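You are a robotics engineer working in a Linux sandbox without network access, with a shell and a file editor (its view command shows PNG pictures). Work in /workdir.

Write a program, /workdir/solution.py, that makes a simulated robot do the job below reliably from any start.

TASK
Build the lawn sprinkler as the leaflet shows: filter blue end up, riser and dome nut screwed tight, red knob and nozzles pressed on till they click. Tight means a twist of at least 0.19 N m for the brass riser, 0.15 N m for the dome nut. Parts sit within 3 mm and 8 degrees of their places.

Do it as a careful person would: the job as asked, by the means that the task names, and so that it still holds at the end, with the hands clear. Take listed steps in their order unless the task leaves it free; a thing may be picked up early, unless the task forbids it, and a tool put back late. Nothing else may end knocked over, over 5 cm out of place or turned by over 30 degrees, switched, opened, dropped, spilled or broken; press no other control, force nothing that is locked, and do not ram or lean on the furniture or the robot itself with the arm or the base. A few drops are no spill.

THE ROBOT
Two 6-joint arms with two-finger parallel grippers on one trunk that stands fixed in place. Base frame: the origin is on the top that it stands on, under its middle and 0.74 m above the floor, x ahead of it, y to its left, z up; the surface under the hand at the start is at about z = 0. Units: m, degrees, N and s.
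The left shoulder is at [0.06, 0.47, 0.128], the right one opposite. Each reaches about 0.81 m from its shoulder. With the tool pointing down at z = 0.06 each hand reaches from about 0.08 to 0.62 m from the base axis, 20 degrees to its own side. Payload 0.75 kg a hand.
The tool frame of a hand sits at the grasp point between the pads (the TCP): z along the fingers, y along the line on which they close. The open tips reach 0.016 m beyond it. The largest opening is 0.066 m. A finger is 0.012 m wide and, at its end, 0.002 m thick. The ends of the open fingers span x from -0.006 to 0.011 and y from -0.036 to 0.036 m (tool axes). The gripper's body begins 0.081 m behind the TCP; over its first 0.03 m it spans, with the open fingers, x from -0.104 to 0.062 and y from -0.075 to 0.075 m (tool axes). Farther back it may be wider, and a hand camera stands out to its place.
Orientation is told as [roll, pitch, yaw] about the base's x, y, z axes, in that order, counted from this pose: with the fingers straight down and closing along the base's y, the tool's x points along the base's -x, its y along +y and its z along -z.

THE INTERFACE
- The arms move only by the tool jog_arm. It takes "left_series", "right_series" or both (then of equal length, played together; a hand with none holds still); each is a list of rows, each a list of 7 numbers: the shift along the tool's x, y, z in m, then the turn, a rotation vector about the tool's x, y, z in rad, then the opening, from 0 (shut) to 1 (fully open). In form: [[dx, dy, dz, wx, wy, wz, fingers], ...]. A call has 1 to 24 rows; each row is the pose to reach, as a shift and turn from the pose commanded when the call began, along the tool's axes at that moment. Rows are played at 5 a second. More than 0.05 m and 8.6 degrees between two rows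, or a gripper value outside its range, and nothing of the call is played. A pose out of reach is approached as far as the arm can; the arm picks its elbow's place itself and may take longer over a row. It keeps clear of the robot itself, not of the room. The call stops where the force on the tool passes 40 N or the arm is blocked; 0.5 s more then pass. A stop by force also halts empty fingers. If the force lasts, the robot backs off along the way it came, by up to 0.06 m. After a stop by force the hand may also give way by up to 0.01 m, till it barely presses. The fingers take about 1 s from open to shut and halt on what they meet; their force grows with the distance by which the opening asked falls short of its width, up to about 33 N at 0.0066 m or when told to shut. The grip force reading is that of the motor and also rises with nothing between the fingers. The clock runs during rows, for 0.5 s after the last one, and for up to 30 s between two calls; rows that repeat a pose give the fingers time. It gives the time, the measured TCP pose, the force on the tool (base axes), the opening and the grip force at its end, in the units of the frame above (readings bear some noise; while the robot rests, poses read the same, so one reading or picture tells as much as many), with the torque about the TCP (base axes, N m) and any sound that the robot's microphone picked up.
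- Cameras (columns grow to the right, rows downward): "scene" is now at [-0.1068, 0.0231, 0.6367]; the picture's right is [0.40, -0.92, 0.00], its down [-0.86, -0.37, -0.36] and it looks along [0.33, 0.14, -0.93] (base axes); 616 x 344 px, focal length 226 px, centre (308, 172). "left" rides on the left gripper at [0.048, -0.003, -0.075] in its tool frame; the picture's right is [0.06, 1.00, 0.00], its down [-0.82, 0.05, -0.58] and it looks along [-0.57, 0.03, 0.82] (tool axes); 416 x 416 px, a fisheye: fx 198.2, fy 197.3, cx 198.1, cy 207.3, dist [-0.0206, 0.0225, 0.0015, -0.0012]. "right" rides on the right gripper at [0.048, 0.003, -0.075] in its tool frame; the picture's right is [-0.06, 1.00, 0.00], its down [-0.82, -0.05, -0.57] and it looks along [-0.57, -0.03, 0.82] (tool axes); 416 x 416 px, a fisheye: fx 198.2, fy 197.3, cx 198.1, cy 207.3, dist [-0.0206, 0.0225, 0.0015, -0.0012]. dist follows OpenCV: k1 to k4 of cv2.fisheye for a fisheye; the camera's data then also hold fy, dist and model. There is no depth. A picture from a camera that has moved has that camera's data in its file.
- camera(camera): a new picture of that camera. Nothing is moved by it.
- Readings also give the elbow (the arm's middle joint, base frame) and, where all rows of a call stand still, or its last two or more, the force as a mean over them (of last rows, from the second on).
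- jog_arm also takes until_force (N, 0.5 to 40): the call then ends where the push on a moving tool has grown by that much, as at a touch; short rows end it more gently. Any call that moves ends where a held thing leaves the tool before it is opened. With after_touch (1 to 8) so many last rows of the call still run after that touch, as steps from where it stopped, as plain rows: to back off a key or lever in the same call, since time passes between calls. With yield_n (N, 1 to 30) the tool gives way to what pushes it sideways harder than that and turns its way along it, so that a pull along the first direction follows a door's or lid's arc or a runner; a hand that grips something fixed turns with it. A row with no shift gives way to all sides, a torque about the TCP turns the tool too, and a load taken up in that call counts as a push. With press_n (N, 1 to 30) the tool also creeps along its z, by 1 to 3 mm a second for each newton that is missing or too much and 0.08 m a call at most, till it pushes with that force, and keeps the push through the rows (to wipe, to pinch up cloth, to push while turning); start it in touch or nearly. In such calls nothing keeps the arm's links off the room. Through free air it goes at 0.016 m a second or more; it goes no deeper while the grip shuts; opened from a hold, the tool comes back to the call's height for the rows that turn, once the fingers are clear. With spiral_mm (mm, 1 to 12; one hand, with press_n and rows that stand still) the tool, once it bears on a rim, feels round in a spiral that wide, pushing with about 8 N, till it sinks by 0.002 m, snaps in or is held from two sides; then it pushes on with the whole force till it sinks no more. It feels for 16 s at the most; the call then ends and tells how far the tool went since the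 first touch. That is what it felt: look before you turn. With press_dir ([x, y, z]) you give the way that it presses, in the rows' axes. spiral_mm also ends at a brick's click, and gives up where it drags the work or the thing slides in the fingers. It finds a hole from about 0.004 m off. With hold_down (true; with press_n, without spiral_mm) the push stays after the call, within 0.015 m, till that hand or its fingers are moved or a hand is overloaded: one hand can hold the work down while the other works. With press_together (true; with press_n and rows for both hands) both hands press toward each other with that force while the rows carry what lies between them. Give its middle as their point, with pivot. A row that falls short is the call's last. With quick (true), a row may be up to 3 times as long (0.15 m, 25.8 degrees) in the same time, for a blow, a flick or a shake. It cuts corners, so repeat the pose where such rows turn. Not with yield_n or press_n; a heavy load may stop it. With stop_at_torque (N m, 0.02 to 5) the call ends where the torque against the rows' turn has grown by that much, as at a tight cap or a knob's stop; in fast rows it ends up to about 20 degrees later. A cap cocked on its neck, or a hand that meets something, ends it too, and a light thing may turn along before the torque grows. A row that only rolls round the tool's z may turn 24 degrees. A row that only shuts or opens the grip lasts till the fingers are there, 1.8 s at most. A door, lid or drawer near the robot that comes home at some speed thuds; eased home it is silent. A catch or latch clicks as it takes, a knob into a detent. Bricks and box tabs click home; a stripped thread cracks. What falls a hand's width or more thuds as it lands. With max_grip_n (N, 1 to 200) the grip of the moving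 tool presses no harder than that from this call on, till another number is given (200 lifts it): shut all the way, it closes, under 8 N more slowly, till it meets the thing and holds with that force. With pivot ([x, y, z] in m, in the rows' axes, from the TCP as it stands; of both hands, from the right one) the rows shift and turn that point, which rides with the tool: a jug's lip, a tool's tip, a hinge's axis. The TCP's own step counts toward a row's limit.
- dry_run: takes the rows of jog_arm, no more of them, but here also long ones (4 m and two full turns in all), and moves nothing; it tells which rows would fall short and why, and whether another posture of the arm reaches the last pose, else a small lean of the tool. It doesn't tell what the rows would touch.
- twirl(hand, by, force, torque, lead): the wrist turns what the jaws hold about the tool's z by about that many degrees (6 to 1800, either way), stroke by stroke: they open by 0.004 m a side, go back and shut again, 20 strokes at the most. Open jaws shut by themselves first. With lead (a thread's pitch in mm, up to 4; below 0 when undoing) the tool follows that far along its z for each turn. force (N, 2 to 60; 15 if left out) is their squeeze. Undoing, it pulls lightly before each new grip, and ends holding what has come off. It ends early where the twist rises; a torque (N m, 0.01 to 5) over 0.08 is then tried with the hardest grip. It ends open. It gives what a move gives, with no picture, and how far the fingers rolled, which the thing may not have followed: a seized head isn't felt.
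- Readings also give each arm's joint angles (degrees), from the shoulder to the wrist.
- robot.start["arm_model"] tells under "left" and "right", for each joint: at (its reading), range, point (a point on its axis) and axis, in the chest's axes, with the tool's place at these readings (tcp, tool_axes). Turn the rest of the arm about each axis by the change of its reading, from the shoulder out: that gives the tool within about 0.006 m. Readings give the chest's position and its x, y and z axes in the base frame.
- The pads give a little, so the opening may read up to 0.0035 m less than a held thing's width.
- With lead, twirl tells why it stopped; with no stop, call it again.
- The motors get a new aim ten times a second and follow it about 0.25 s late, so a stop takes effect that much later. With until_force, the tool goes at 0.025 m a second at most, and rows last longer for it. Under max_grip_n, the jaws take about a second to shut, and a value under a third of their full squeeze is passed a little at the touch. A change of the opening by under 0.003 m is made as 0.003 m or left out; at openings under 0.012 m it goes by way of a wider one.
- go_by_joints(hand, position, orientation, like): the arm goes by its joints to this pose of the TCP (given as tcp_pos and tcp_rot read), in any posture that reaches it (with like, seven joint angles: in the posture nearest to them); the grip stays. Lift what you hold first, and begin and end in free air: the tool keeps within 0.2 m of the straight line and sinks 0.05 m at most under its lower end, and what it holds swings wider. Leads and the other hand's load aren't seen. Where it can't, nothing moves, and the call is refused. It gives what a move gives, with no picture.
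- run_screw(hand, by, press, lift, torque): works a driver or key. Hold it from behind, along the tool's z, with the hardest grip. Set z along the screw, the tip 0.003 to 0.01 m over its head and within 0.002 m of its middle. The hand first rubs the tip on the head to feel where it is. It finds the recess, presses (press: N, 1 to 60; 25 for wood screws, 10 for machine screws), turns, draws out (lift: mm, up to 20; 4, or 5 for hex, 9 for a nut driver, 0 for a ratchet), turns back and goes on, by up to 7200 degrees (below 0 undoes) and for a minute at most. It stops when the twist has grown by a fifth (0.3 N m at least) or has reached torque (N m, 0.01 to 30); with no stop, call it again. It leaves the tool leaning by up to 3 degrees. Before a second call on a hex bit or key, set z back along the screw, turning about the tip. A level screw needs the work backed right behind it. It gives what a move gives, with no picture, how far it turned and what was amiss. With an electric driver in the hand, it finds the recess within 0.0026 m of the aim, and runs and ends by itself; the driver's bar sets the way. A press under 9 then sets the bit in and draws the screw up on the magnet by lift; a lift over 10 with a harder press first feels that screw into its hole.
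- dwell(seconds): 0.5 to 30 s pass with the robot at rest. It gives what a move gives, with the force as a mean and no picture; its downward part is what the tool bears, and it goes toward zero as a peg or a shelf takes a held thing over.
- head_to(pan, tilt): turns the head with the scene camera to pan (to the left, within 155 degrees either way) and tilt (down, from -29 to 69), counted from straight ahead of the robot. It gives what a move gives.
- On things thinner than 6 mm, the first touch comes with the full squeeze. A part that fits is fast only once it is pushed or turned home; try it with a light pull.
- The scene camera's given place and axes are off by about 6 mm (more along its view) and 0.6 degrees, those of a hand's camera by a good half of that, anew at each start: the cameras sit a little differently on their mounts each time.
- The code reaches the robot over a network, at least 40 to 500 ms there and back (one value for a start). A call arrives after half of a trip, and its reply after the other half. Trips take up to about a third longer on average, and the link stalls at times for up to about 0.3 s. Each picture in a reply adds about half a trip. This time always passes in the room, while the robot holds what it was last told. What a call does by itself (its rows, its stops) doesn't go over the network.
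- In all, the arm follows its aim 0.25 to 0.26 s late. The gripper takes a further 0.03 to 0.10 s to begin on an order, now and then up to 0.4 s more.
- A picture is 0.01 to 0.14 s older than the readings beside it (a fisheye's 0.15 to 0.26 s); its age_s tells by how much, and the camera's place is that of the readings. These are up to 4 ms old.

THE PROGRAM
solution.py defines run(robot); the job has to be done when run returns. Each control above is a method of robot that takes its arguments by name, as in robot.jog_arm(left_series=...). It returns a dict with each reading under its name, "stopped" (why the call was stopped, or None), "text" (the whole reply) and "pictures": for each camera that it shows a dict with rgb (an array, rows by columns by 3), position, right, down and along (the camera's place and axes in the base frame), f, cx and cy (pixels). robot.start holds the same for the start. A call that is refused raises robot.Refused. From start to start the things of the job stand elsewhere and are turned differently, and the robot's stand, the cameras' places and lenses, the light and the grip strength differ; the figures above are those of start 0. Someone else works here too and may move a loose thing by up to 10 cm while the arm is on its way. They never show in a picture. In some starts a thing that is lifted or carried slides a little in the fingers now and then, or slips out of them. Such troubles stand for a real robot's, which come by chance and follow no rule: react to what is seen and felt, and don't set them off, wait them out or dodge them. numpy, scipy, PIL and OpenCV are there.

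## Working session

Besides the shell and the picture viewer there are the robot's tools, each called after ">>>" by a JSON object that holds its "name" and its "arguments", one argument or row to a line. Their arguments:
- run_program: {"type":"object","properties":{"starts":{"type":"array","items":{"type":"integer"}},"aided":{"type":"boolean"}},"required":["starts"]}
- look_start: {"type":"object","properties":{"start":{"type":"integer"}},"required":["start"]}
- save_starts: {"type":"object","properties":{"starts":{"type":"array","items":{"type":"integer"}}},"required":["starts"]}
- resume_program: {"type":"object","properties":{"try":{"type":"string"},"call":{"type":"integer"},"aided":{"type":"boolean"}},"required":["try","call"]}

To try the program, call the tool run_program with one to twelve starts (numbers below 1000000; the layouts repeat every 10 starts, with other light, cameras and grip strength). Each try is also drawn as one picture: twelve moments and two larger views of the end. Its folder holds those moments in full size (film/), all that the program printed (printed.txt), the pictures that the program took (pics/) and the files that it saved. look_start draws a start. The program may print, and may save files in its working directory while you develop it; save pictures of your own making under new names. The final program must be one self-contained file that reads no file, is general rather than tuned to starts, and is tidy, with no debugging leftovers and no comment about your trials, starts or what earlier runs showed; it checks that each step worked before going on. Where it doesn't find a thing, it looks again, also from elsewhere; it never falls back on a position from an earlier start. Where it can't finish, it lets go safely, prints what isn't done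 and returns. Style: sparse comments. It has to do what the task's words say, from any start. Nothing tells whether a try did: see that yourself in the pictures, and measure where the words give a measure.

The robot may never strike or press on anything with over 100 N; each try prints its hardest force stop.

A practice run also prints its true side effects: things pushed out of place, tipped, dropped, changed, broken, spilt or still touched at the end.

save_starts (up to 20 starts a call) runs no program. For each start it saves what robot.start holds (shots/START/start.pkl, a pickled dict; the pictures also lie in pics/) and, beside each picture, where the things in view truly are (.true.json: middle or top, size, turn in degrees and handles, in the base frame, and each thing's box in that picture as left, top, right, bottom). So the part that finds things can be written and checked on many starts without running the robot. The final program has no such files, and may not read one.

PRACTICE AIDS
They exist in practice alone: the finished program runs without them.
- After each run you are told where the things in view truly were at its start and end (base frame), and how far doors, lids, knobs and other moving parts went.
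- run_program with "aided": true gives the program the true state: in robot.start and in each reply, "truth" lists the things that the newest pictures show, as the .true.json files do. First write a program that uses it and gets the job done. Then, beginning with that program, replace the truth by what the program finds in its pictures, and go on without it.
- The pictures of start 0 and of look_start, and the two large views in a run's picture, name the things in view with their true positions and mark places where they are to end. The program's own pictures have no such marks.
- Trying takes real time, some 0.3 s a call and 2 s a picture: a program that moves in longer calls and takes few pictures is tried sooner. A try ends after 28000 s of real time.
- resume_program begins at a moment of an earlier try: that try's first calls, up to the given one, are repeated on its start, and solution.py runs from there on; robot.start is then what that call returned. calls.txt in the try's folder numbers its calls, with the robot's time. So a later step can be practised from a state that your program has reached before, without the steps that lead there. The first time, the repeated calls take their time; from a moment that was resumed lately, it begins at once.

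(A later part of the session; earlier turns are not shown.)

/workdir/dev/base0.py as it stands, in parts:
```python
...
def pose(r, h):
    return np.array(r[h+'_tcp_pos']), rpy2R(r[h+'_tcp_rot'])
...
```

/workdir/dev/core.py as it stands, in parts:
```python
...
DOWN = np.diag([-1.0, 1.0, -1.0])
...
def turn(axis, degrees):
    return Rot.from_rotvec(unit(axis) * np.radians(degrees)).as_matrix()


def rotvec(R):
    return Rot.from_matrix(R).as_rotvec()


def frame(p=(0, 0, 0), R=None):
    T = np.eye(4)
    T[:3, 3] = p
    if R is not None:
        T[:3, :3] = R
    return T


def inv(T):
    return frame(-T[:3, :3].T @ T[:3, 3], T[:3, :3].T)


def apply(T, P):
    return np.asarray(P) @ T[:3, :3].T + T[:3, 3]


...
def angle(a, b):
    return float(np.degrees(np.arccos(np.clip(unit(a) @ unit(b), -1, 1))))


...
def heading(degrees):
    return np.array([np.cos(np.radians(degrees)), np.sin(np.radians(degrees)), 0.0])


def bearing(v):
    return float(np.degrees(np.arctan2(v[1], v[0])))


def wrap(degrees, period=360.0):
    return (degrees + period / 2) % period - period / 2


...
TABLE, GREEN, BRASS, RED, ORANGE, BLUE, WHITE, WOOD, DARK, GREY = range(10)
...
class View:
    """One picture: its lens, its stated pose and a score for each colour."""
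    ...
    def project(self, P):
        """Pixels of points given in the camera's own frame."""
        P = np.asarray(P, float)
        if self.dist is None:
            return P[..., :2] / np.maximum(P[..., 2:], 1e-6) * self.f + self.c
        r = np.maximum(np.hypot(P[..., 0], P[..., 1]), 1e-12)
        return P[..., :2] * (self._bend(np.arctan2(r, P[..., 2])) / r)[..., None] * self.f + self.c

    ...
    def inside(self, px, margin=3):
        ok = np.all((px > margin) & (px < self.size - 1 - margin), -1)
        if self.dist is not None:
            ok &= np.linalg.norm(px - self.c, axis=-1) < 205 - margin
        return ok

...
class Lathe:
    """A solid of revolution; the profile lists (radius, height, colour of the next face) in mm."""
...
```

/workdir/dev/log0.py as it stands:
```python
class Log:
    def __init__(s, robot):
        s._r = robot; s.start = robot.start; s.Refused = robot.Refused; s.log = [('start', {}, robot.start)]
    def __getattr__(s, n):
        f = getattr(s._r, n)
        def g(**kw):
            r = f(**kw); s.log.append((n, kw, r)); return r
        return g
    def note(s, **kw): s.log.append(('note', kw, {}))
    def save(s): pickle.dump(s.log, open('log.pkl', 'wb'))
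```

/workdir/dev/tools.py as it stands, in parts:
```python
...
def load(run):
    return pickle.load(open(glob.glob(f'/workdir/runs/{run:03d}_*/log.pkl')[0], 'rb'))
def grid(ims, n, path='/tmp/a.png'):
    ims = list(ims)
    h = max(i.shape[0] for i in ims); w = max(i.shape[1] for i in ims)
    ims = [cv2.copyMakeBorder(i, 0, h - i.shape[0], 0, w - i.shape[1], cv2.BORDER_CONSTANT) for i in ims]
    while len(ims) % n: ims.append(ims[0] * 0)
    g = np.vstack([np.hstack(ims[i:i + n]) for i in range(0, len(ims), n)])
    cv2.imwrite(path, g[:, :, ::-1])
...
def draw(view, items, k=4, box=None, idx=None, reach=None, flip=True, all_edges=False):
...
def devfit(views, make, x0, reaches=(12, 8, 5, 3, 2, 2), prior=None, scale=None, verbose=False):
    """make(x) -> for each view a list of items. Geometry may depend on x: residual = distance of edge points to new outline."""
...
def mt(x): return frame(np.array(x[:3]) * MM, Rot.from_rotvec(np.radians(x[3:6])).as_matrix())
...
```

```bash
cd /workdir; cat > dev/kin.py <<'EOF'


# ---------------------------------------------------------------- the arm's kinematics

LIMITS = np.array([[-175, 175], [-104, 70], [2, 178], [-175, 175], [-105, 126], [-175, 175]], float)
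LINKS = np.array([[0, 0, 0], [0, 0, 0], [0.05955, 0, 0.3], [0, 0, 0.2], [0, 0, 0.1], [0, 0, 0.105]])
TOOL = 0.0948


def about(axis, degrees):
    c, s = np.cos(np.radians(degrees)), np.sin(np.radians(degrees))
    return np.array([[c, 0, s], [0, 1, 0], [-s, 0, c]] if axis == 'y' else [[c, -s, 0], [s, c, 0], [0, 0, 1]])


class Chain:
    def __init__(self, shoulder, sense):
        self.shoulder, self.sense = np.array(shoulder, float), sense

    def joints(self, q):
        """Points and axes of the six joints, and the tool's pose."""
        p, R, points, axes = self.shoulder, np.eye(3), [], []
        for link, kind, a in zip(LINKS, 'zyyzyz', q):
            p = p + R @ link
            points.append(p)
            axes.append(R[:, 1] if kind == 'y' else R[:, 2] * self.sense)
            R = R @ about(kind, a if kind == 'y' else a * self.sense)
        return np.array(points), np.array(axes), frame(p + R[:, 2] * TOOL, R)

    def fk(self, q):
        return self.joints(q)[2]

    def jacobian(self, q):
        points, axes, T = self.joints(q)
        return np.vstack([np.cross(axes, T[:3, 3] - points).T, axes.T])

    def ik(self, T, near=None):
        """Joint angles for a pose, or None out of reach. The wrist branch and roll stay near `near`."""
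        w = T[:3, 3] - T[:3, 2] * (TOOL + LINKS[5, 2]) - self.shoulder
        upper, fore = np.linalg.norm(LINKS[2]), LINKS[3, 2] + LINKS[4, 2]
        kink = np.degrees(np.arctan2(LINKS[2, 0], LINKS[2, 2]))
        c = (w @ w - upper ** 2 - fore ** 2) / (2 * upper * fore)
        if abs(c) > 1:
            return None
        bend, swing = np.arccos(c), bearing(w)
        lift = np.degrees(np.arctan2(np.hypot(w[0], w[1]), w[2])
                          - np.arctan2(fore * np.sin(bend), upper + fore * c)) - kink
        elbow = np.degrees(bend) + kink
        W = (about('z', swing) @ about('y', lift + elbow)).T @ T[:3, :3]
        q = np.array([swing, lift, elbow, bearing(W[:, 2]), np.degrees(np.arccos(np.clip(W[2, 2], -1, 1))),
                      bearing([-W[2, 0], W[2, 1]])])
        q[[0, 3, 5]] *= self.sense
        if near is not None:
            if abs(wrap(q[3] - near[3])) > 90:
                q[3:] = q[3] + 180, -q[4], q[5] + 180
            q[[0, 3, 5]] = near[[0, 3, 5]] + wrap(q[[0, 3, 5]] - near[[0, 3, 5]])
        return q


def read_pose(reading, hand):
    return frame(reading[hand + '_tcp_pos'],
                 Rot.from_euler('xyz', reading[hand + '_tcp_rot'], degrees=True).as_matrix() @ DOWN)


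def read_joints(reading, hand):
    return np.delete(np.array(reading[hand + '_joint angles'], float), 2)
EOF
cat > /tmp/t.py <<'EOF'
import sys; sys.path.insert(0,'dev')
from tools import *
exec(open('dev/kin.py').read())
import matplotlib
EOF
python3 /tmp/t.py 2>&1 | tail -1
cat >> dev/tools.py <<'EOF'
exec(open('/workdir/dev/kin.py').read())
CH = {'left': Chain([0.06, 0.47, 0.128], -1), 'right': Chain([0.06, -0.47, 0.128], 1)}
EOF
cat > /tmp/t.py <<'EOF'
import sys; sys.path.insert(0,'dev')
from tools import *
L=load(5); ch=CH['left']
D=[];TT=[]
for i,(n,kw,r) in enumerate(L):
    if n=='note':
        r=L[i-1][2]; q0=read_joints(r,'left'); q=ch.ik(read_pose(r,'left'),q0); qc=ch.ik(frame(kw['p'],kw['R']),q0)
        tau=ch.jacobian(q).T@np.r_[r['left_wrist_force'],r['left_moment']]
        if i%4==0 or i>138: print(q-q0,'|',q,'|',qc-q,'|',tau)
        D.append(qc-q);TT.append(tau)
D=np.array(D);TT=np.array(TT)
for j in range(6):
    k=np.polyfit(D[:,j],TT[:,j],1); print(j,k,np.std(np.polyval(k,D[:,j])-TT[:,j]), D[:,j].min(),D[:,j].max())
EOF
python3 /tmp/t.py
```

```text
ModuleNotFoundError: No module named 'matplotlib'
[ 0.08 -0.04  0.02 -0.08 -0.06  0.08] | [ 67.98   4.36 112.22  -0.88  63.54   8.98] | [ 0.31  0.5  -0.96  0.88  0.34 -0.69] | [ 0.15 -0.    0.55  0.16  0.39  0.08]
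[ 0.02  0.03 -0.    0.03 -0.01  0.11] | [ 68.02   4.53 112.1   -0.87  63.59   8.91] | [ 0.12  0.39 -0.92  0.87  0.31 -0.77] | [0.28 0.39 1.23 0.25 0.6  0.07]
[-0.   -0.08  0.04  0.05 -0.04  0.08] | [ 68.     4.72 111.94  -0.85  63.66   8.58] | [-0.16  0.33 -0.93  0.85  0.28 -0.74] | [ 0.23 -0.1   0.96  0.18  0.63  0.06]
[ 0.09 -0.02  0.09  0.05 -0.16  0.07] | [ 67.89   4.88 111.79  -0.85  63.64   8.27] | [-0.5   0.36 -1.04  0.85  0.36 -0.88] | [ 0.24 -0.09  1.01  0.23  0.63  0.07]
[-0.06  0.05 -0.12  0.06 -0.03 -0.09] | [ 67.24   5.25 111.18  -0.84  63.97   7.51] | [-0.44  0.27 -0.79  0.84  0.12 -0.71] | [0.03 0.19 1.41 0.07 0.79 0.03]
[-0.    0.06 -0.1   0.06  0.04  0.07] | [ 67.2    5.26 111.1   -0.84  64.04   7.57] | [-0.1   0.12 -0.53  0.84  0.01 -0.47] | [0.24 0.55 1.24 0.2  0.53 0.04]
[-0.   -0.02 -0.07  0.06  0.09 -0.04] | [ 67.2    5.28 111.03  -0.84  64.09   7.56] | [ 0.2  -0.03 -0.28  0.84 -0.09 -0.17] | [-0.21 -0.    0.42 -0.12  0.32 -0.03]
[-0.05 -0.01  0.1   0.05 -0.07  0.03] | [ 67.65   5.19 111.2   -0.85  63.93   8.23] | [ 0.33 -0.2  -0.11  0.85 -0.01 -0.24] | [-0.24 -0.09 -0.29 -0.19 -0.11 -0.06]
[ 0.01 -0.    0.05  0.05 -0.03 -0.02] | [ 68.21   5.2  111.25  -0.85  63.87   8.68] | [ 0.38 -0.46  0.18  0.85 -0.03 -0.09] | [ 0.05 -0.4  -0.96 -0.02 -0.37 -0.03]
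[ 0.08 -0.04  0.09 -0.06 -0.11  0.11] | [ 68.28   5.16 111.39  -0.96  63.79   8.81] | [ 0.01 -0.3  -0.13  0.96  0.09 -0.52] | [ 0.26 -0.08 -0.47  0.13 -0.29 -0.03]
[ 0.07 -0.    0.03 -0.04  0.    0.08] | [ 68.27   5.2  111.33  -0.94  63.9    8.78] | [-0.1  -0.66  0.34  0.94 -0.12 -0.62] | [-0.09 -0.21 -0.91 -0.06 -0.5  -0.01]
[ 0.03  0.02  0.03  0.   -0.02  0.02] | [ 68.23   5.12 111.83  -0.9   63.78   8.72] | [-0.18 -0.89  0.26  0.9  -0.1  -0.67] | [ 0.08  0.15 -1.48  0.06 -1.    0.03]
[ 0.01 -0.02  0.    0.    0.04  0.01] | [ 68.21   4.48 112.7   -0.9   63.54   8.61] | [-0.41 -0.89  0.21  0.9  -0.04 -0.81] | [-0.05  0.12 -1.03  0.01 -0.68  0.02]
[-0.    0.02  0.01 -0.02 -0.    0.11] | [ 68.2    4.22 113.11  -0.92  63.3    8.61] | [-0.46 -0.79  0.01  0.92  0.15 -0.87] | [ 0.3   0.09 -0.98  0.15 -0.63  0.04]
[-0.03  0.01  0.02 -0.02 -0.01  0.09] | [ 68.17   4.21 113.12  -0.92  63.29   8.59] | [-0.31 -0.46 -0.42  0.92  0.25 -0.72] | [-0.04  0.16  0.09  0.01 -0.    0.02]
[ 0.04 -0.01 -0.02 -0.02 -0.04  0.05] | [ 68.14   4.19 112.88  -0.92  63.56   8.55] | [-0.09  0.04 -0.79  0.92  0.12 -0.5 ] | [-0.07  0.46  1.21  0.04  0.56 -0.  ]
[-0.05 -0.07  0.03 -0.01 -0.06  0.06] | [ 68.15   4.63 111.93  -0.71  63.94   8.56] | [ 0.14  0.23 -0.67  0.71 -0.06 -0.27] | [-0.15  0.35  1.47 -0.13  0.74 -0.04]
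[-0.03 -0.02  0.03  0.01 -0.01  0.07] | [ 68.17   5.08 111.43  -0.69  64.09   8.57] | [ 0.12 -0.22 -0.17  0.69 -0.21 -0.28] | [ 0.23  0.08  0.02  0.06  0.02 -0.01]
[-0.01 -0.    0.02  0.01 -0.02  0.09] | [ 68.19   5.1  111.42  -0.69  64.08   8.59] | [ 0.1  -0.32 -0.27  0.69 -0.01 -0.3 ] | [ 0.13  0.14  0.33  0.05  0.12 -0.01]
[-0.02 -0.03  0.04 -0.05 -0.1   0.1 ] | [ 68.18   5.07 111.44  -0.75  64.4    8.6 ] | [ 0.11 -0.46 -0.49  0.75  0.04 -0.32] | [-0.14  0.52  0.83 -0.07  0.26  0.01]
[-0.04 -0.07  0.07 -0.   -0.09  0.06] | [ 68.16   5.03 111.37  -0.7   64.81   8.56] | [ 0.13 -0.66 -0.74  0.7   0.19 -0.27] | [ 0.29  0.56  0.45  0.14 -0.02  0.  ]
[ 0.03 -0.05  0.05 -0.04 -0.08  0.13] | [ 68.23   5.05 110.95  -0.74  65.62   8.63] | [ 0.06 -0.99 -0.75  0.74  0.12 -0.34] | [ 0.04  1.12  1.06 -0.03  0.07 -0.04]
[-0.01  0.02  0.07  0.05 -0.09  0.06] | [ 68.19   5.02 110.87  -0.65  65.61   8.56] | [ 0.09 -0.81 -0.46  0.65 -0.24 -0.27] | [ 0.09  0.61  0.4   0.02  0.   -0.02]
[-0.02 -0.    0.03 -0.01 -0.03  0.08] | [ 68.18   5.   110.83  -0.71  65.27   8.58] | [ 0.11 -0.63 -0.2   0.71 -0.28 -0.29] | [ 0.22 -0.02 -0.16  0.08 -0.07  0.  ]
[ 0.   -0.05  0.04 -0.04  0.    0.12] | [ 68.2    4.95 110.84  -0.74  64.5    8.62] | [ 0.09 -0.26  0.21  0.74 -0.25 -0.33] | [-0.03 -0.29 -0.64  0.02 -0.21  0.01]
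[-0.01 -0.01  0.05  0.04  0.04  0.08] | [ 68.19   4.99 111.15  -0.66  63.94   8.58] | [ 0.1   0.04  0.31  0.66 -0.44 -0.29] | [ 0.12 -0.53 -0.41  0.1   0.03  0.04]
[-0.01  0.03  0.04  0.06  0.03  0.07] | [ 68.19   5.03 111.24  -0.64  63.93   8.57] | [ 0.1  -0.16  0.02  0.64 -0.05 -0.28] | [ 0.26 -0.45 -0.6   0.19 -0.19  0.05]
[-0.01 -0.03  0.05 -0.   -0.03  0.09] | [ 76.39   7.17 111.75 -22.5   69.37 116.09] | [ 1.92  1.13 -1.11 -2.57  1.83  2.56] | [-0.36  0.28  1.35  0.16  0.71 -0.02]
[ 0.02 -0.06 -0.01 -0.   -0.09  0.07] | [ 49.52   6.44 113.79  29.4   67.61  65.97] | [ 1.57 -0.51  0.09 -2.38 -0.81  2.86] | [-0.24 -0.58 -0.95  0.12 -0.36  0.02]
0 [-0.1   0.03] 0.1841348956129181 -0.5176907394878469 2.5516062370848545
1 [-0.05  0.07] 0.36405560137434323 -1.0031826819389718 1.1321223645470084
2 [-1.85 -0.48] 0.42896648222680683 -1.1089856109684888 0.570306457172677
3 [0.   0.04] 0.11855973377332019 -6.12901036089437 1.0666458854668406
4 [ 0.65 -0.01] 0.434668235091364 -0.8088826340341626 1.825158157410769
5 [-0.01  0.01] 0.034147111368422974 -0.9832359464605815 6.28541756044396
```

```bash
cd /workdir; cat > dev/e4.py <<'EOF'
import pickle
def run(robot):
    robot = Log(robot)
    try: body(robot)
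    finally: robot.save()
def rpy(R): return [float(v) for v in Rot.from_matrix(R @ DOWN).as_euler('xyz', degrees=True)]
def body(robot):
    np.set_printoptions(precision=2, suppress=True, linewidth=180)
    CH = {'left': Chain([0.06, 0.47, 0.128], -1), 'right': Chain([0.06, -0.47, 0.128], 1)}
    f = [t for t in robot.start['truth'] if 'foot' in t['name']][0]
    c = np.array(f['centre']) * [1, 1, 0] - 0.021 * heading(f['yaw'])
    rng = np.random.default_rng(1)
    def gbj(h, q):
        T = CH[h].fk(q)
        r = robot.go_by_joints(hand=h, position=[float(v) for v in T[:3, 3]], orientation=rpy(T[:3, :3]), like=[float(v) for v in np.insert(q, 2, 0)])
        robot.note(h=h, qc=q)
        return r
    park = np.array([0, -20, 100, 0, 90, 0.])
    gbj('right', park); gbj('left', park)
    for h in ('left', 'right'):
        ch = CH[h]; n = 0; qprev = park
        while n < 36:
            p = c + np.r_[rng.uniform(-0.14, 0.14, 2), rng.uniform(0.08, 0.2)]
            R = turn(heading(rng.uniform(0, 360)), rng.uniform(0, 50)) @ turn(Z, rng.uniform(0, 360)) @ DOWN
            T = frame(p, R); q = ch.ik(T)
            if q is None or (q < LIMITS[:, 0] + 8).any() or (q > LIMITS[:, 1] - 8).any() or abs(q[3]) > 80 or q[4] < 20: continue
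            cam = apply(T, [0.048, 0, -0.075]); d = R.T @ (c - cam)
            if angle(d, [-0.1, 0, 1]) > 22 or np.linalg.norm(d) > 0.3: continue
            if min(np.hypot(*apply(T, [0, 0, -k])[:2]) for k in (0, 0.1, 0.2)) < 0.2: continue
            try:
                r = gbj(h, q)
            except robot.Refused as e:
                print('refused', e); continue
            n += 1
            qr = ch.ik(read_pose(r, h), q)
            r2 = robot.dwell(seconds=0.5)
            print(h, r['time_s'], r['stopped'], np.sign(q - qprev), q - qr, q - ch.ik(read_pose(r2, h), q))
            qprev = q
            robot.camera(camera=h)
        gbj(h, park)
    print(r['text'])
EOF
cat dev/core.py dev/kin.py dev/log0.py dev/e4.py > solution.py
```

```text
(no output)
```

>>> {"name": "run_program", "arguments": {
  "starts": [17],
  "aided": true
}}

```text
start 17: the program ran to its end; ended at 283 s after 222 calls; force stops 0; side effects: none; picture: runs/007_start17/film.png
truly, at the start (base frame, m): sprinkler foot middle [0.302, -0.095, 0.023], turned 24.0 degrees; water filter middle [0.163, -0.352, 0.018], turned 169.0 degrees; nylon bush middle [0.219, -0.385, 0.018], turned 84.0 degrees; nylon bush middle [0.225, -0.335, 0.018], turned 84.0 degrees; sprinkler rotor middle [0.068, 0.188, 0.016], turned 74.0 degrees; brass riser middle [0.076, -0.098, 0.013], turned 77.0 degrees; spray nozzle middle [0.219, 0.138, 0.008], turned -140.0 degrees; spray nozzle middle [0.127, 0.073, 0.008], turned 66.0 degrees; spray nozzle middle [0.203, 0.298, 0.008], turned 24.0 degrees; dome nut middle [0.252, -0.472, 0.012], turned 35.0 degrees; flow knob middle [0.299, -0.384, 0.008], turned 164.0 degrees; parts board middle [0.225, -0.333, 0.01], turned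 84.0 degrees
truly, at the end (base frame, m): sprinkler foot middle [0.302, -0.095, 0.023], turned 24.0 degrees; water filter middle [0.163, -0.352, 0.018], turned 169.0 degrees; nylon bush middle [0.219, -0.385, 0.018], turned 84.0 degrees; nylon bush middle [0.225, -0.335, 0.018], turned 84.0 degrees; sprinkler rotor middle [0.068, 0.188, 0.016], turned 74.0 degrees; brass riser middle [0.076, -0.098, 0.013], turned 77.0 degrees; spray nozzle middle [0.219, 0.138, 0.008], turned -140.0 degrees; spray nozzle middle [0.127, 0.073, 0.008], turned 66.0 degrees; spray nozzle middle [0.203, 0.298, 0.008], turned 24.0 degrees; dome nut middle [0.252, -0.472, 0.012], turned 35.0 degrees; flow knob middle [0.299, -0.384, 0.008], turned 164.0 degrees; parts board middle [0.225, -0.333, 0.01], turned 84.0 degrees
5.0 None [ 1. -1.  1.  1. -1. -1.] [ 0.26 -1.52 -0.19  0.02  0.2  -0.39] [ 0.21 -1.52 -0.24  0.12  0.24 -0.37]
right 228.0 None [-1. -1.  1.  1. -1. -1.] [-0.39 -1.23  0.03  0.74 -0.36 -0.91] [-0.36 -1.18 -0.06  0.57 -0.29 -0.73]
right 233.9 None [ 1.  1. -1. -1.  1.  1.] [ 0.27 -0.31 -1.11  0.04  0.31  0.5 ] [ 0.25 -0.55 -0.73  0.    0.12  0.15]
right 236.9 None [-1. -1.  1.  1. -1.  1.] [-0.15 -1.63  0.09  0.53 -0.1   0.42] [-0.18 -1.59  0.04  0.45 -0.14  0.4 ]
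right 240.2 None [ 1. -1. -1. -1. -1. -1.] [ 0.18 -1.48 -1.09 -0.29 -0.06 -0.53] [ 0.16 -1.49 -0.93 -0.22 -0.16 -0.53]
right 243.2 None [-1.  1.  1.  1. -1. -1.] [-0.2  -0.21 -0.3   0.01  0.   -0.38] [-0.19 -0.23 -0.32 -0.11  0.04 -0.31]
right 246.7 None [ 1.  1. -1.  1.  1. -1.] [ 0.31 -0.41 -1.05 -0.09  0.28  0.  ] [ 0.34 -0.45 -0.98 -0.19  0.22  0.16]
right 252.1 None [-1.  1. -1.  1.  1.  1.] [-0.23 -0.44 -0.93  0.06  0.3   0.47] [-0.25 -0.5  -0.81  0.12  0.18  0.42]
right 255.6 None [ 1.  1. -1. -1.  1. -1.] [ 0.24 -0.45 -1.17 -0.15  0.21 -0.39] [ 0.24 -0.53 -1.   -0.14  0.11 -0.29]
right 258.9 None [ 1. -1.  1. -1.  1. -1.] [ 0.27 -2.24  0.2  -0.42  0.16 -0.22] [ 0.26 -2.16  0.1  -0.38  0.2  -0.13]
right 262.9 None [-1. -1.  1.  1. -1.  1.] [-0.22 -1.81  0.06 -0.03 -0.37  0.34] [-0.25 -1.78  0.03 -0.01 -0.37  0.21]
right 266.6 None [ 1.  1. -1. -1.  1. -1.] [ 0.36 -0.35 -1.03 -0.33  0.32 -0.29] [ 0.33 -0.55 -0.82 -0.19  0.02 -0.22]
right 269.9 None [-1. -1.  1.  1. -1. -1.] [-0.4  -1.59  0.    0.48 -0.09 -0.59] [-0.39 -1.52 -0.13  0.38  0.07 -0.55]
right 275.3 None [ 1. -1.  1. -1.  1.  1.] [ 0.2  -1.34 -0.2   0.    0.05  0.29] [ 0.19 -1.32 -0.23  0.    0.06  0.29]
right 279.1 None [-1.  1. -1.  1.  1. -1.] [-0.3  -0.48 -1.06  0.33  0.13 -0.25] [-0.3  -0.52 -0.97  0.33  0.09 -0.27]
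time_s: 279.1
left_tcp_pos: [0.3429, 0.4699, 0.2811]
left_tcp_rot: [0.3, -9.0, -0.2]
left_wrist_force: [0.8, 0.3, -0.2]
left_moment: [0.01, -0.01, 0.0]
left_finger_gap: 0.0661
left_grasp_force: 0.1
left_joint angles: [0.1, -19.6, 0.0, 100.5, -0.2, 90.2, -0.1]
left_elbow: [0.016, 0.47, 0.431]
right_tcp_pos: [0.3637, -0.0825, 0.17]
right_tcp_rot: [13.8, 21.1, 13.3]
right_wrist_force: [-4.7, -4.6, -1.3]
right_moment: [0.01, -0.08, -0.05]
right_finger_gap: 0.0661
right_grasp_force: 0.0
right_joint angles: [43.0, 35.8, 0.0, 51.5, 23.0, 103.3, 35.5]
right_elbow: [0.2238, -0.3168, 0.3369]
chest position: [-0.0, -0.0001, 0.1281]
chest axes: [[1.0, 0.0, 0.0], [0.0, 1.0, 0.0], [0.0, 0.0, 1.0]]
head pan, tilt: [-16.3, 68.8]
```

```bash
cd /workdir; cat > /tmp/t.py <<'EOF'
import sys; sys.path.insert(0,'dev')
from tools import *
L=load(7)
def foot(g):
    dz,ro,ri,top,boss,sx,sr,sz,pz,c0,c1,cr,ce=g
    return [Lathe([(0,0,GREEN),(85,0,GREEN),(85,dz,GREEN),(22,16,GREEN),(22,top-0.01,GREEN),(ro,top-0.01,BRASS),(ro,top,BRASS),(ri,top,DARK),(ri,15,DARK),(0,15,DARK)]),
      Lathe([(0,0,GREEN),(11,0,GREEN),(11,c0,GREEN),(0,c0,GREEN)],(0,0,pz),X,False),
      Lathe([(0,c0,ORANGE),(cr,c0,ORANGE),(cr,c1,ORANGE),(8,c1,ORANGE),(8,ce,ORANGE),(0,ce,ORANGE)],(0,0,pz),X),
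      Lathe([(0,10,GREEN),(11,10,GREEN),(11,32,GREEN),(sr,32,BRASS),(sr,sz,BRASS),(0,sz,BRASS)],(sx,0,0))]
g0=[5,10.5,7,45,32,62,2.6,43,15,95.5,104,13,127]
F=frame([0.302,-0.095,0],turn(Z,24))@frame([-0.021,0,0])
D=[];m=foot(g0); qprev=None
for i,(n,kw,r) in enumerate(L):
    if n=='camera':
        h=kw['camera']; v=View(r['pictures'][h]); rd=L[i-1][2]; qc=L[i-2][1]['qc']
        C=inv(v.pose)@F
        x,s,e=devfit([v],lambda x:[[(m,C@mt(x))]],np.zeros(6),reaches=(24,16,10,6,4,3,2),prior=[15,15,15,4,4,4])
        q=CH[h].ik(read_pose(rd,h),qc)
        qp=[a[1]['qc'] for a in L[:i-2] if a[0]=='note' and a[1]['h']==h][-1]
        D.append(dict(h=h,v=v,x=x,s=s,e=e,q=q,qc=qc,qp=qp,C=C@mt(x)))
        if len(D)%4==0: print(h,x,s,round(e,2))
pickle.dump((D,F),open('/tmp/D7.pkl','wb'))
grid([draw(d['v'],[(m,d['C'])],1,(40,0,376,260)) for d in D[::3]],6)
EOF
time python3 /tmp/t.py
```

```text
left [ 4.45 -4.52 -2.32  0.47 -3.94 -0.  ] [0.11 0.11 0.24 0.2  0.15 4.  ] 0.23
left [ 8.31 -5.49 -4.99  0.68 -3.91 -3.98] [0.09 0.15 0.16 0.15 0.11 0.14] 0.24
left [ 13.18   6.84 -12.13   1.48  -3.82  -4.03] [0.16 0.19 0.38 0.22 0.21 0.18] 0.25
left [ -4.35   9.64 -19.8    1.04  -2.47  -5.74] [0.15 0.2  0.27 0.21 0.16 0.23] 0.24
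left [  4.61  -3.42 -11.23   0.92  -2.84  -3.52] [0.11 0.12 0.15 0.11 0.11 0.13] 0.21
left [ 15.31   5.07 -11.26   1.72  -3.3   -2.18] [0.08 0.09 0.17 0.12 0.11 0.09] 0.21
left [-7.67 -4.99 -5.95  1.14 -3.03 -0.  ] [0.19 0.45 0.42 0.3  0.27 4.  ] 0.13
left [ 10.12  14.86 -17.67   1.99  -2.99  -3.42] [0.12 0.11 0.28 0.18 0.17 0.15] 0.25
left [ 7.85  4.84 -3.82  0.75 -3.76 -2.45] [0.12 0.13 0.39 0.24 0.23 0.25] 0.25
right [-2.88 14.08  6.63  0.92 -2.07  0.98] [0.23 0.11 0.24 0.12 0.17 0.21] 0.23
right [ 0.53  7.92  5.65  0.04 -1.94  0.25] [0.08 0.07 0.14 0.09 0.09 0.12] 0.14
right [ 9.67  4.32  7.08 -0.15 -2.24 -0.  ] [0.11 0.12 0.23 0.16 0.18 4.  ] 0.11
right [ 0.96  2.61  5.01 -0.08 -1.74  0.38] [0.07 0.07 0.12 0.09 0.08 0.09] 0.13
right [-7.35  9.46  4.25  1.23 -0.86  2.12] [0.2  0.15 0.17 0.19 0.15 0.26] 0.21
right [ 5.45  8.85  0.76 -0.96 -1.3  -0.88] [0.08 0.08 0.12 0.1  0.1  0.08] 0.17
right [ 9.88  4.89  5.88 -0.57 -1.68  0.15] [0.06 0.06 0.13 0.08 0.09 0.09] 0.11
right [ 3.25  6.76  3.45 -0.31 -1.69 -0.01] [0.08 0.09 0.21 0.13 0.12 0.1 ] 0.17
right [ 2.44  1.08  1.1  -0.5  -1.16 -0.57] [0.13 0.12 0.3  0.18 0.18 0.13] 0.22
real	0m10.676s
user	0m8.846s
sys	0m1.981s
```

View /tmp/a.png

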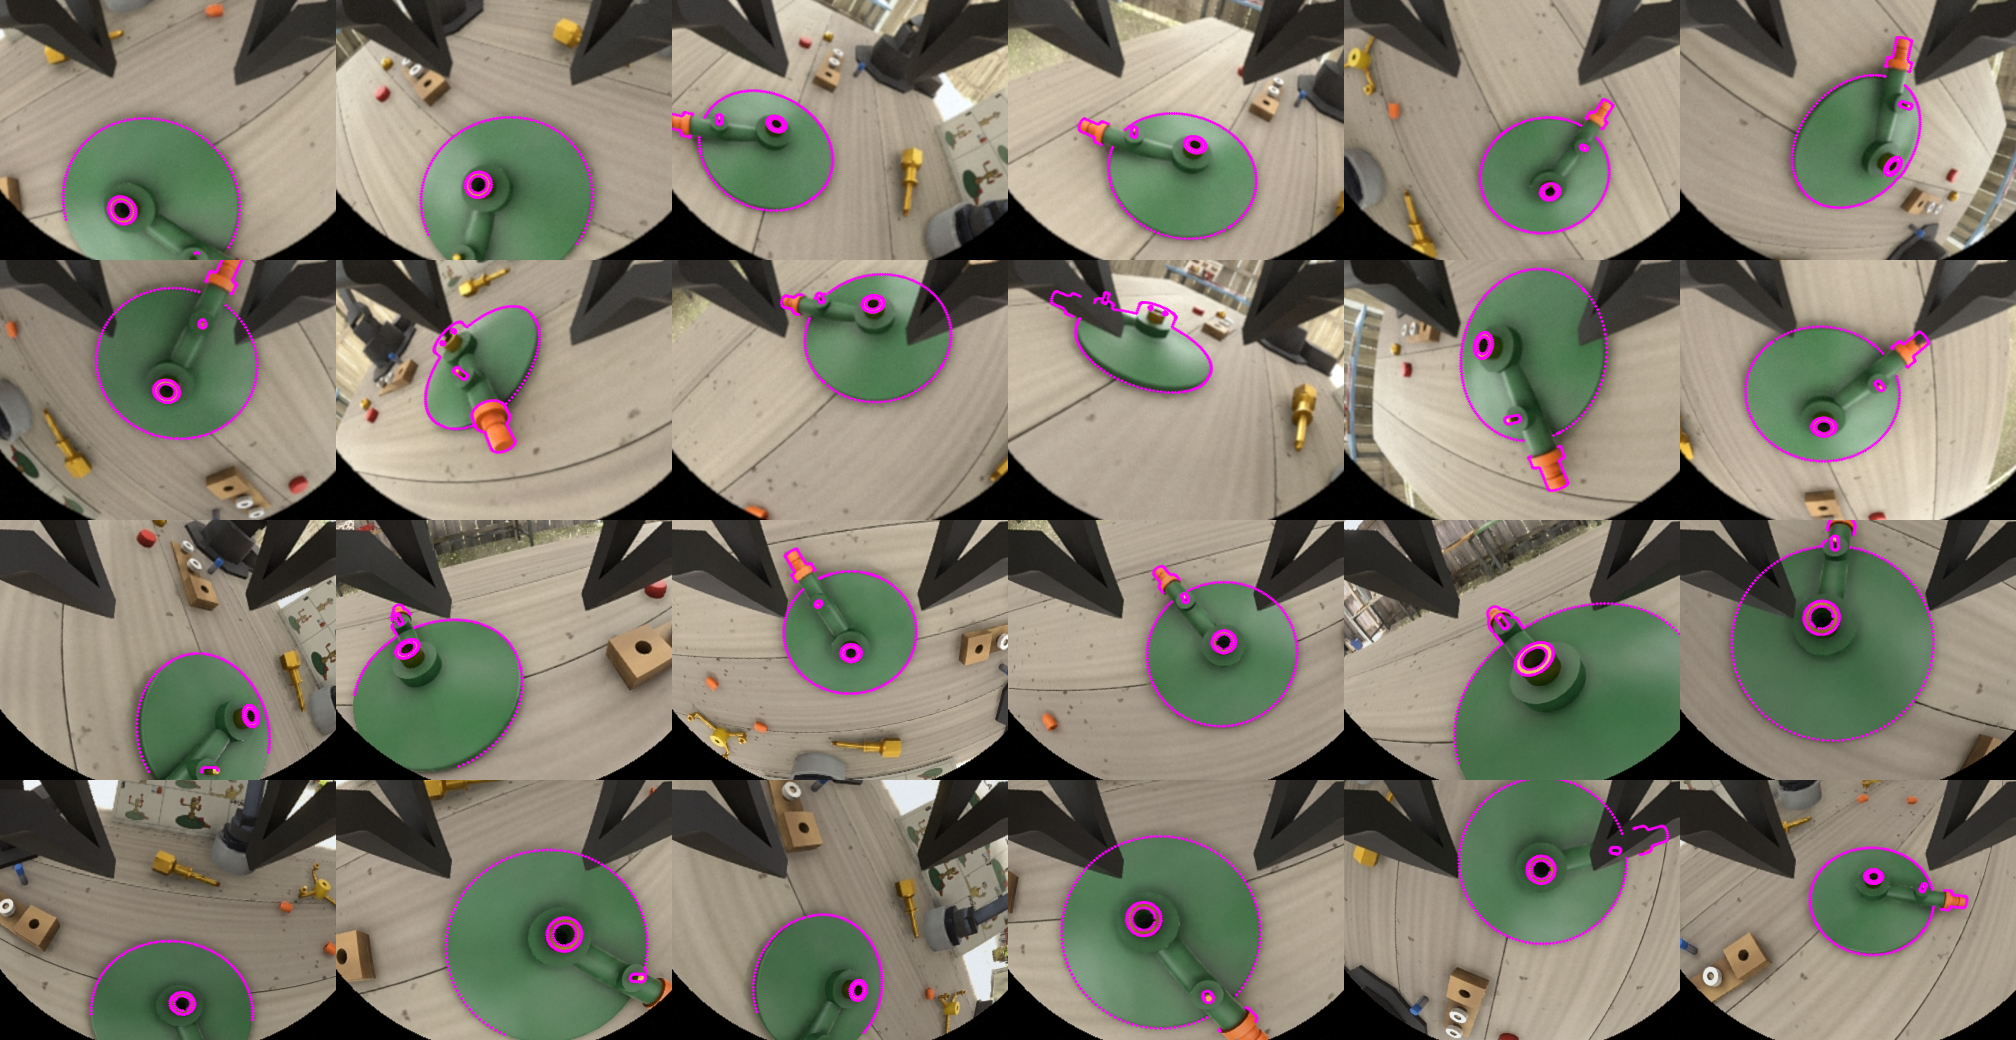

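```bash
cd /workdir; cat > /tmp/t.py <<'EOF'
import sys; sys.path.insert(0,'dev')
from tools import *
D,F=pickle.load(open('/tmp/D7.pkl','rb'))
def foot(g):
    dz,ro,ri,top,sx,sr,sz,pz,c0,c1,cr,ce,r2,sb=g
    return [Lathe([(0,0,GREEN),(85,0,GREEN),(85,dz,GREEN),(20,18,GREEN),(20,33,GREEN),(ro,33,GREEN),(ro,top,BRASS),(ri,top,DARK),(ri,15,DARK),(0,15,DARK)]),
      Lathe([(0,0,GREEN),(10,0,GREEN),(10,c0,GREEN),(0,c0,GREEN)],(0,0,pz),X,False),
      Lathe([(0,c0,ORANGE),(cr,c0,ORANGE),(cr,c1,ORANGE),(r2,c1,ORANGE),(r2,ce-3,ORANGE),(r2-2,ce,ORANGE),(0,ce,ORANGE)],(0,0,pz),X),
      Lathe([(0,10,GREEN),(11,10,GREEN),(11,sb,GREEN),(sr,sb,BRASS),(sr,sz,BRASS),(0,sz,BRASS)],(sx,0,0))]
g0=[5,10.5,7,45,62,2.6,43,15,95.5,104,13,127,8,32]
S=sorted(D,key=lambda d:np.linalg.norm(d['C'][:3,3]))[:24]
n=len(g0)
def make(x):
    m=foot(x[:n]); return [[(m,d['C']@mt(x[n+6*i:n+6+6*i]))] for i,d in enumerate(S)]
x,s,e=devfit([d['v'] for d in S],make,np.r_[g0,np.zeros(6*len(S))],reaches=(3,3,2,2),verbose=True)
print(x[:n],'\n',s[:n])
m=foot(x[:n])
for d in D:
    y,d['s'],d['e']=devfit([d['v']],lambda x:[[(m,d['C']@mt(x))]],np.zeros(6),reaches=(3,2,2),prior=[15,15,15,4,4,4]); d['C']=d['C']@mt(y)
pickle.dump((D,F),open('/tmp/D7b.pkl','wb'))
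ims=[]
for d in S[:24]:
    for P in ([0.062,0,0.035],[0,0,0.04]):
        c=d['v'].project(apply(d['C'],P)).astype(int)
        if d['v'].inside(c,40) and angle(inv(d['C'])[:3,3]-P,Z)>35: ims.append(draw(d['v'],[(m,d['C'])],5,(c[0]-38,c[1]-38,c[0]+38,c[1]+38)))
grid(ims[:15],5)
EOF
time python3 /tmp/t.py
```

```text
3 5450 0.182
3 5481 0.182
2 5439 0.166
2 5436 0.169
[  6.21  10.62   7.07  44.93  62.32   2.65  43.33  16.81  95.65 103.92  12.78 128.43   7.8   34.39] 
 [0.45 0.02 0.08 0.42 0.1  0.04 0.44 0.48 0.18 0.15 0.06 0.21 0.05 0.45]
real	0m22.161s
user	0m21.312s
sys	0m1.571s
```

View /tmp/a.png

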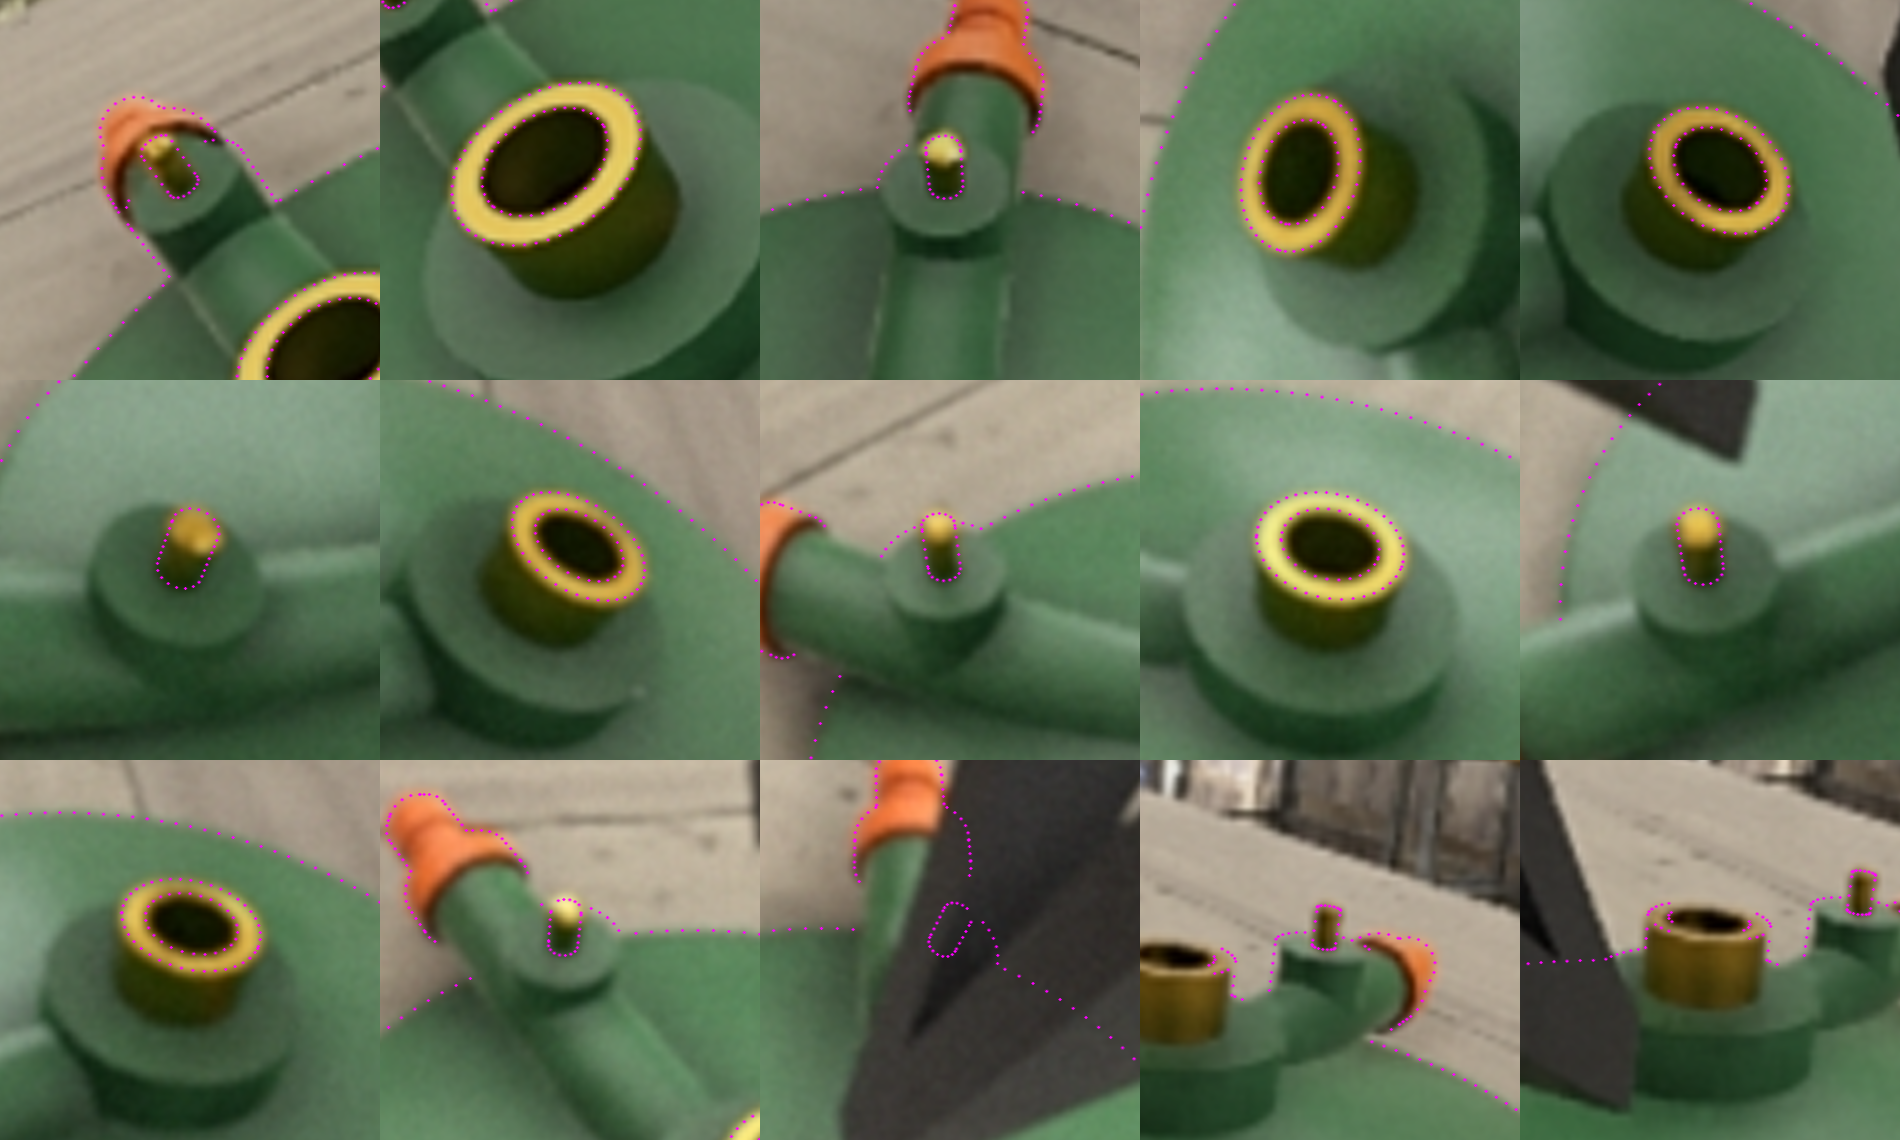

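```bash
cd /workdir; cat > /tmp/t.py <<'EOF'
import sys; sys.path.insert(0,'dev')
from tools import *
D,F=pickle.load(open('/tmp/D7b.pkl','rb'))
def grav(ch,q):
    P,A,T=ch.joints(q)
    ms=[(1,0.8,(P[1]+P[2])/2),(2,0.35,P[2]*0.5+P[3]*0.5),(3,0.4,(P[3]+P[4])/2),(4,0.15,(P[4]+P[5])/2),(5,0.6,apply(T,[-0.005,0,-0.09]))]
    tau=np.zeros(6)
    for j in range(6):
        for k,m,c in ms:
            if k>=j: tau[j]+=A[j]@np.cross(c-P[j],[0,0,-9.81*m])
    return tau
for h in ('left','right'):
    ch=CH[h]; S=[d for d in D if d['h']==h]
    G=np.array([grav(ch,d['q']) for d in S]); sg=np.array([np.sign(d['qc']-d['qp']) for d in S]); E=np.array([d['qc']-d['q'] for d in S])
    print(h,'grav range',G.min(0),G.max(0))
    for j in range(6):
        A=np.column_stack([np.ones(len(S)),G[:,j],sg[:,j],sg[:,j]*np.abs(G[:,j])]); k=np.linalg.lstsq(A,E[:,j],rcond=1e-3)[0]; print(' cmd-read',j,k,np.std(A@k-E[:,j]).round(2))
    M=[inv(ch.fk(d['q']))@d['v'].pose for d in S]; M0=frame(np.mean([m[:3,3] for m in M],0),Rot.from_matrix([m[:3,:3] for m in M]).mean().as_matrix())
    for name,mask in (('off+mount',[1,1,0,0,0]),('+flex',[1,1,1,0,0]),('+lash',[1,1,1,1,0]),('+base',[1,1,1,1,1])):
        def res(x,raw=False):
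            out=[]
            for d,g,s in zip(S,G,sg):
                q=d['q']+x[:6]+mask[2]*x[12:18]*g+mask[3]*x[18:24]*s
                C=inv(ch.fk(q)@M0@mt(x[6:12]))@F@mt(x[24:30]*(1 if mask[4] else np.array([1,1,0,0,0,1])))
                e=inv(d['C'])@C
                cam=inv(d['C'])[:3,3]*0.4
                r=np.r_[(apply(e,cam)-cam)*1000,np.degrees(rotvec(e[:3,:3]))]
                out.append(r if raw else r/np.r_[[0.5]*3,np.hypot(d['s'][3:],0.1)])
            return np.array(out) if raw else np.r_[np.concatenate(out),x[:6]/3,x[6:9]/3,x[9:12]/0.5,x[12:24]/3,x[24:30]/(5 if mask[4] else 0.4)]
        x=least_squares(res,np.zeros(30),loss='soft_l1').x
        print(name,'mad',np.median(np.abs(res(x,True)),0)*1.48); print('   off',x[:6],'mount',x[6:12],'\n   flex',x[12:18],'lash',x[18:24],'foot',x[24:])
EOF
time python3 /tmp/t.py
```

```text
left grav range [ 0.    5.66  3.24 -0.46 -0.07 -0.02] [0.   8.95 3.86 0.33 0.46 0.02]
 cmd-read 0 [-0.    0.    0.21  0.  ] 0.09
 cmd-read 1 [-0.03 -0.17  0.    0.09] 0.19
 cmd-read 2 [ 1.43 -0.51 -3.05  0.92] 0.35
 cmd-read 3 [ 0.04 -0.77  0.13 -0.04] 0.16
 cmd-read 4 [-0.   -1.   -0.    0.07] 0.19
 cmd-read 5 [-0.07  1.06  0.31  2.8 ] 0.16
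off+mount mad [0.75 0.3  0.45 0.25 0.2  0.28]
   off [-0.67  0.01 -0.3   3.39 -1.01  1.12] mount [-1.51 -3.83 -6.86 -0.06 -0.16 -0.1 ] 
   flex [ 0. -0.  0. -0. -0. -0.] lash [ 0. -0.  0. -0.  0. -0.] foot [ 0.01 -5.05  0.    0.    0.   -0.77]
+flex mad [0.78 0.32 0.39 0.25 0.18 0.28]
   off [-0.67  0.1  -0.31  3.4  -1.01  1.14] mount [-1.49 -3.88 -6.79 -0.06 -0.16 -0.1 ] 
   flex [-0.   -0.01 -0.    0.09  0.02  0.47] lash [-0. -0. -0.  0. -0. -0.] foot [ 0.01 -5.15  0.    0.    0.   -0.75]
+lash mad [0.77 0.31 0.38 0.25 0.18 0.27]
   off [-0.66  0.13 -0.36  3.39 -1.02  1.16] mount [-1.49 -3.84 -6.86 -0.07 -0.16 -0.1 ] 
   flex [-0.   -0.01  0.    0.05  0.03  0.79] lash [-0.02  0.   -0.   -0.03  0.   -0.02] foot [ 0.01 -5.24  0.    0.    0.   -0.73]
+base mad [0.67 0.21 0.49 0.18 0.17 0.23]
   off [-0.57  0.12 -0.18  3.22 -0.86  1.12] mount [-1.69 -3.64 -7.21 -0.08 -0.14 -0.09] 
   flex [-0.    0.01 -0.03  0.1   0.04  1.03] lash [-0.01  0.    0.01 -0.03  0.02 -0.04] foot [-0.19 -3.35 -2.01  0.44 -0.23 -0.92]
right grav range [ 0.    3.15  2.92 -0.36 -0.39 -0.02] [0.   8.35 3.62 0.33 0.23 0.01]
 cmd-read 0 [-0.03  0.    0.25  0.  ] 0.08
 cmd-read 1 [-0.03 -0.16  0.1   0.09] 0.08
 cmd-read 2 [ 0.44 -0.28 -0.2   0.17] 0.11
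 cmd-read 3 [ 0.05 -1.34  0.08 -0.54] 0.13
 cmd-read 4 [-0.02 -0.35  0.    0.39] 0.13
 cmd-read 5 [-0.04  2.16  0.24  6.74] 0.15
off+mount mad [0.34 0.21 0.32 0.18 0.16 0.23]
   off [-1.03 -0.25  0.5   1.42  0.94 -0.41] mount [ 2.33  0.82  5.06 -0.27 -0.1  -0.14] 
   flex [ 0.  0. -0.  0.  0.  0.] lash [-0.  0. -0.  0.  0.  0.] foot [-1.77 -0.25  0.    0.    0.   -0.75]
+flex mad [0.31 0.24 0.3  0.18 0.18 0.23]
   off [-1.05 -0.11  0.24  1.43  0.93 -0.4 ] mount [ 2.31  0.9   4.98 -0.27 -0.1  -0.14] 
   flex [-0.   -0.02  0.06  0.06 -0.15 -1.46] lash [-0. -0.  0.  0. -0.  0.] foot [-1.56 -0.24  0.    0.    0.   -0.78]
+lash mad [0.36 0.23 0.28 0.17 0.17 0.23]
   off [-1.05 -0.14  0.25  1.43  0.94 -0.4 ] mount [ 2.32  0.85  5.03 -0.26 -0.1  -0.14] 
   flex [ 0.   -0.01  0.06  0.1  -0.19 -1.47] lash [ 0.01 -0.    0.01  0.02 -0.01  0.  ] foot [-1.54 -0.24  0.    0.    0.   -0.78]
+base mad [0.33 0.16 0.24 0.12 0.13 0.21]
   off [-1.05 -0.75  0.37  1.39  0.91 -0.42] mount [ 2.34  0.78  5.16 -0.24 -0.11 -0.14] 
   flex [ 0.   -0.01  0.05 -0.09 -0.22 -1.27] lash [ 0.01 -0.    0.    0.02 -0.02 -0.01] foot [-0.73  0.07  3.69  0.25 -0.49 -0.76]
real	0m20.365s
user	0m20.004s
sys	0m0.548s
```

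```bash
cd /workdir; python3 -c "
import pickle
L=pickle.load(open('runs/005_start16/log.pkl','rb'))
keys=set()
for i,(n,kw,r) in enumerate(L):
    for k in r:
        if k not in keys: keys.add(k); print(i,n,k, str(r[k])[:150] if k not in('text','pictures','truth','arm_model') else '')
"|tail -12; ls -la --time-style=full-iso runs/007_start17 | head; ls -la --time-style=full-iso solution.py
```

```text
0 start chest position [0.0001, 0.0, 0.1281]
0 start chest axes [[1.0, 0.0, 0.0], [0.0, 1.0, 0.0], [0.0, 0.0, 1.0]]
0 start head pan, tilt [7.8, 65.2]
0 start truth 
0 start pictures 
0 start arm_model 
1 jog_arm left joints allow a turn about the tool's z of [180.0, -160.0]
3 dwell left_mean force [-0.48, 1.7, 0.49]
3 dwell right_mean force [-0.95, 0.0, -0.44]
109 dry_run left hand would fall short row 1, 2 (row 1: the arm would meet the robot's body; short by 0.118 m and 0.0 degrees; another posture of the arm reaches the last pose)
113 camera taken 
118 jog_arm left hand out of reach, approached as far as the arm can row 7 (row 7: the arm would meet the robot's body; short by 0.0 m and 3.0 degrees)
total 40480
drwxr-xr-x 4 agent agent     4096 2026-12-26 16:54:15.283723634 +0000 .
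drwxr-xr-x 6 agent agent     4096 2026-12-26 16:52:06.903718941 +0000 ..
-rw-r--r-- 1 agent agent     4370 1970-01-01 00:00:00.000000000 +0000 calls.txt
drwxr-xr-x 2 agent agent     4096 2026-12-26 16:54:15.271723633 +0000 film
-rw-r--r-- 1 agent agent  1593846 1970-01-01 00:00:00.000000000 +0000 film.png
-rw-r--r-- 1 agent agent 39794990 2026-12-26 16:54:07.559723351 +0000 log.pkl
drwxr-xr-x 2 agent agent     4096 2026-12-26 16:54:06.851874449 +0000 pics
-rw-r--r-- 1 agent agent     9317 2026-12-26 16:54:07.532259939 +0000 printed.txt
-rw-r--r-- 1 agent agent    19166 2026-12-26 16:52:06.907012348 +0000 solution.py
-rw-r--r-- 1 agent agent 19166 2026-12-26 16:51:56.233226895 +0000 solution.py
```

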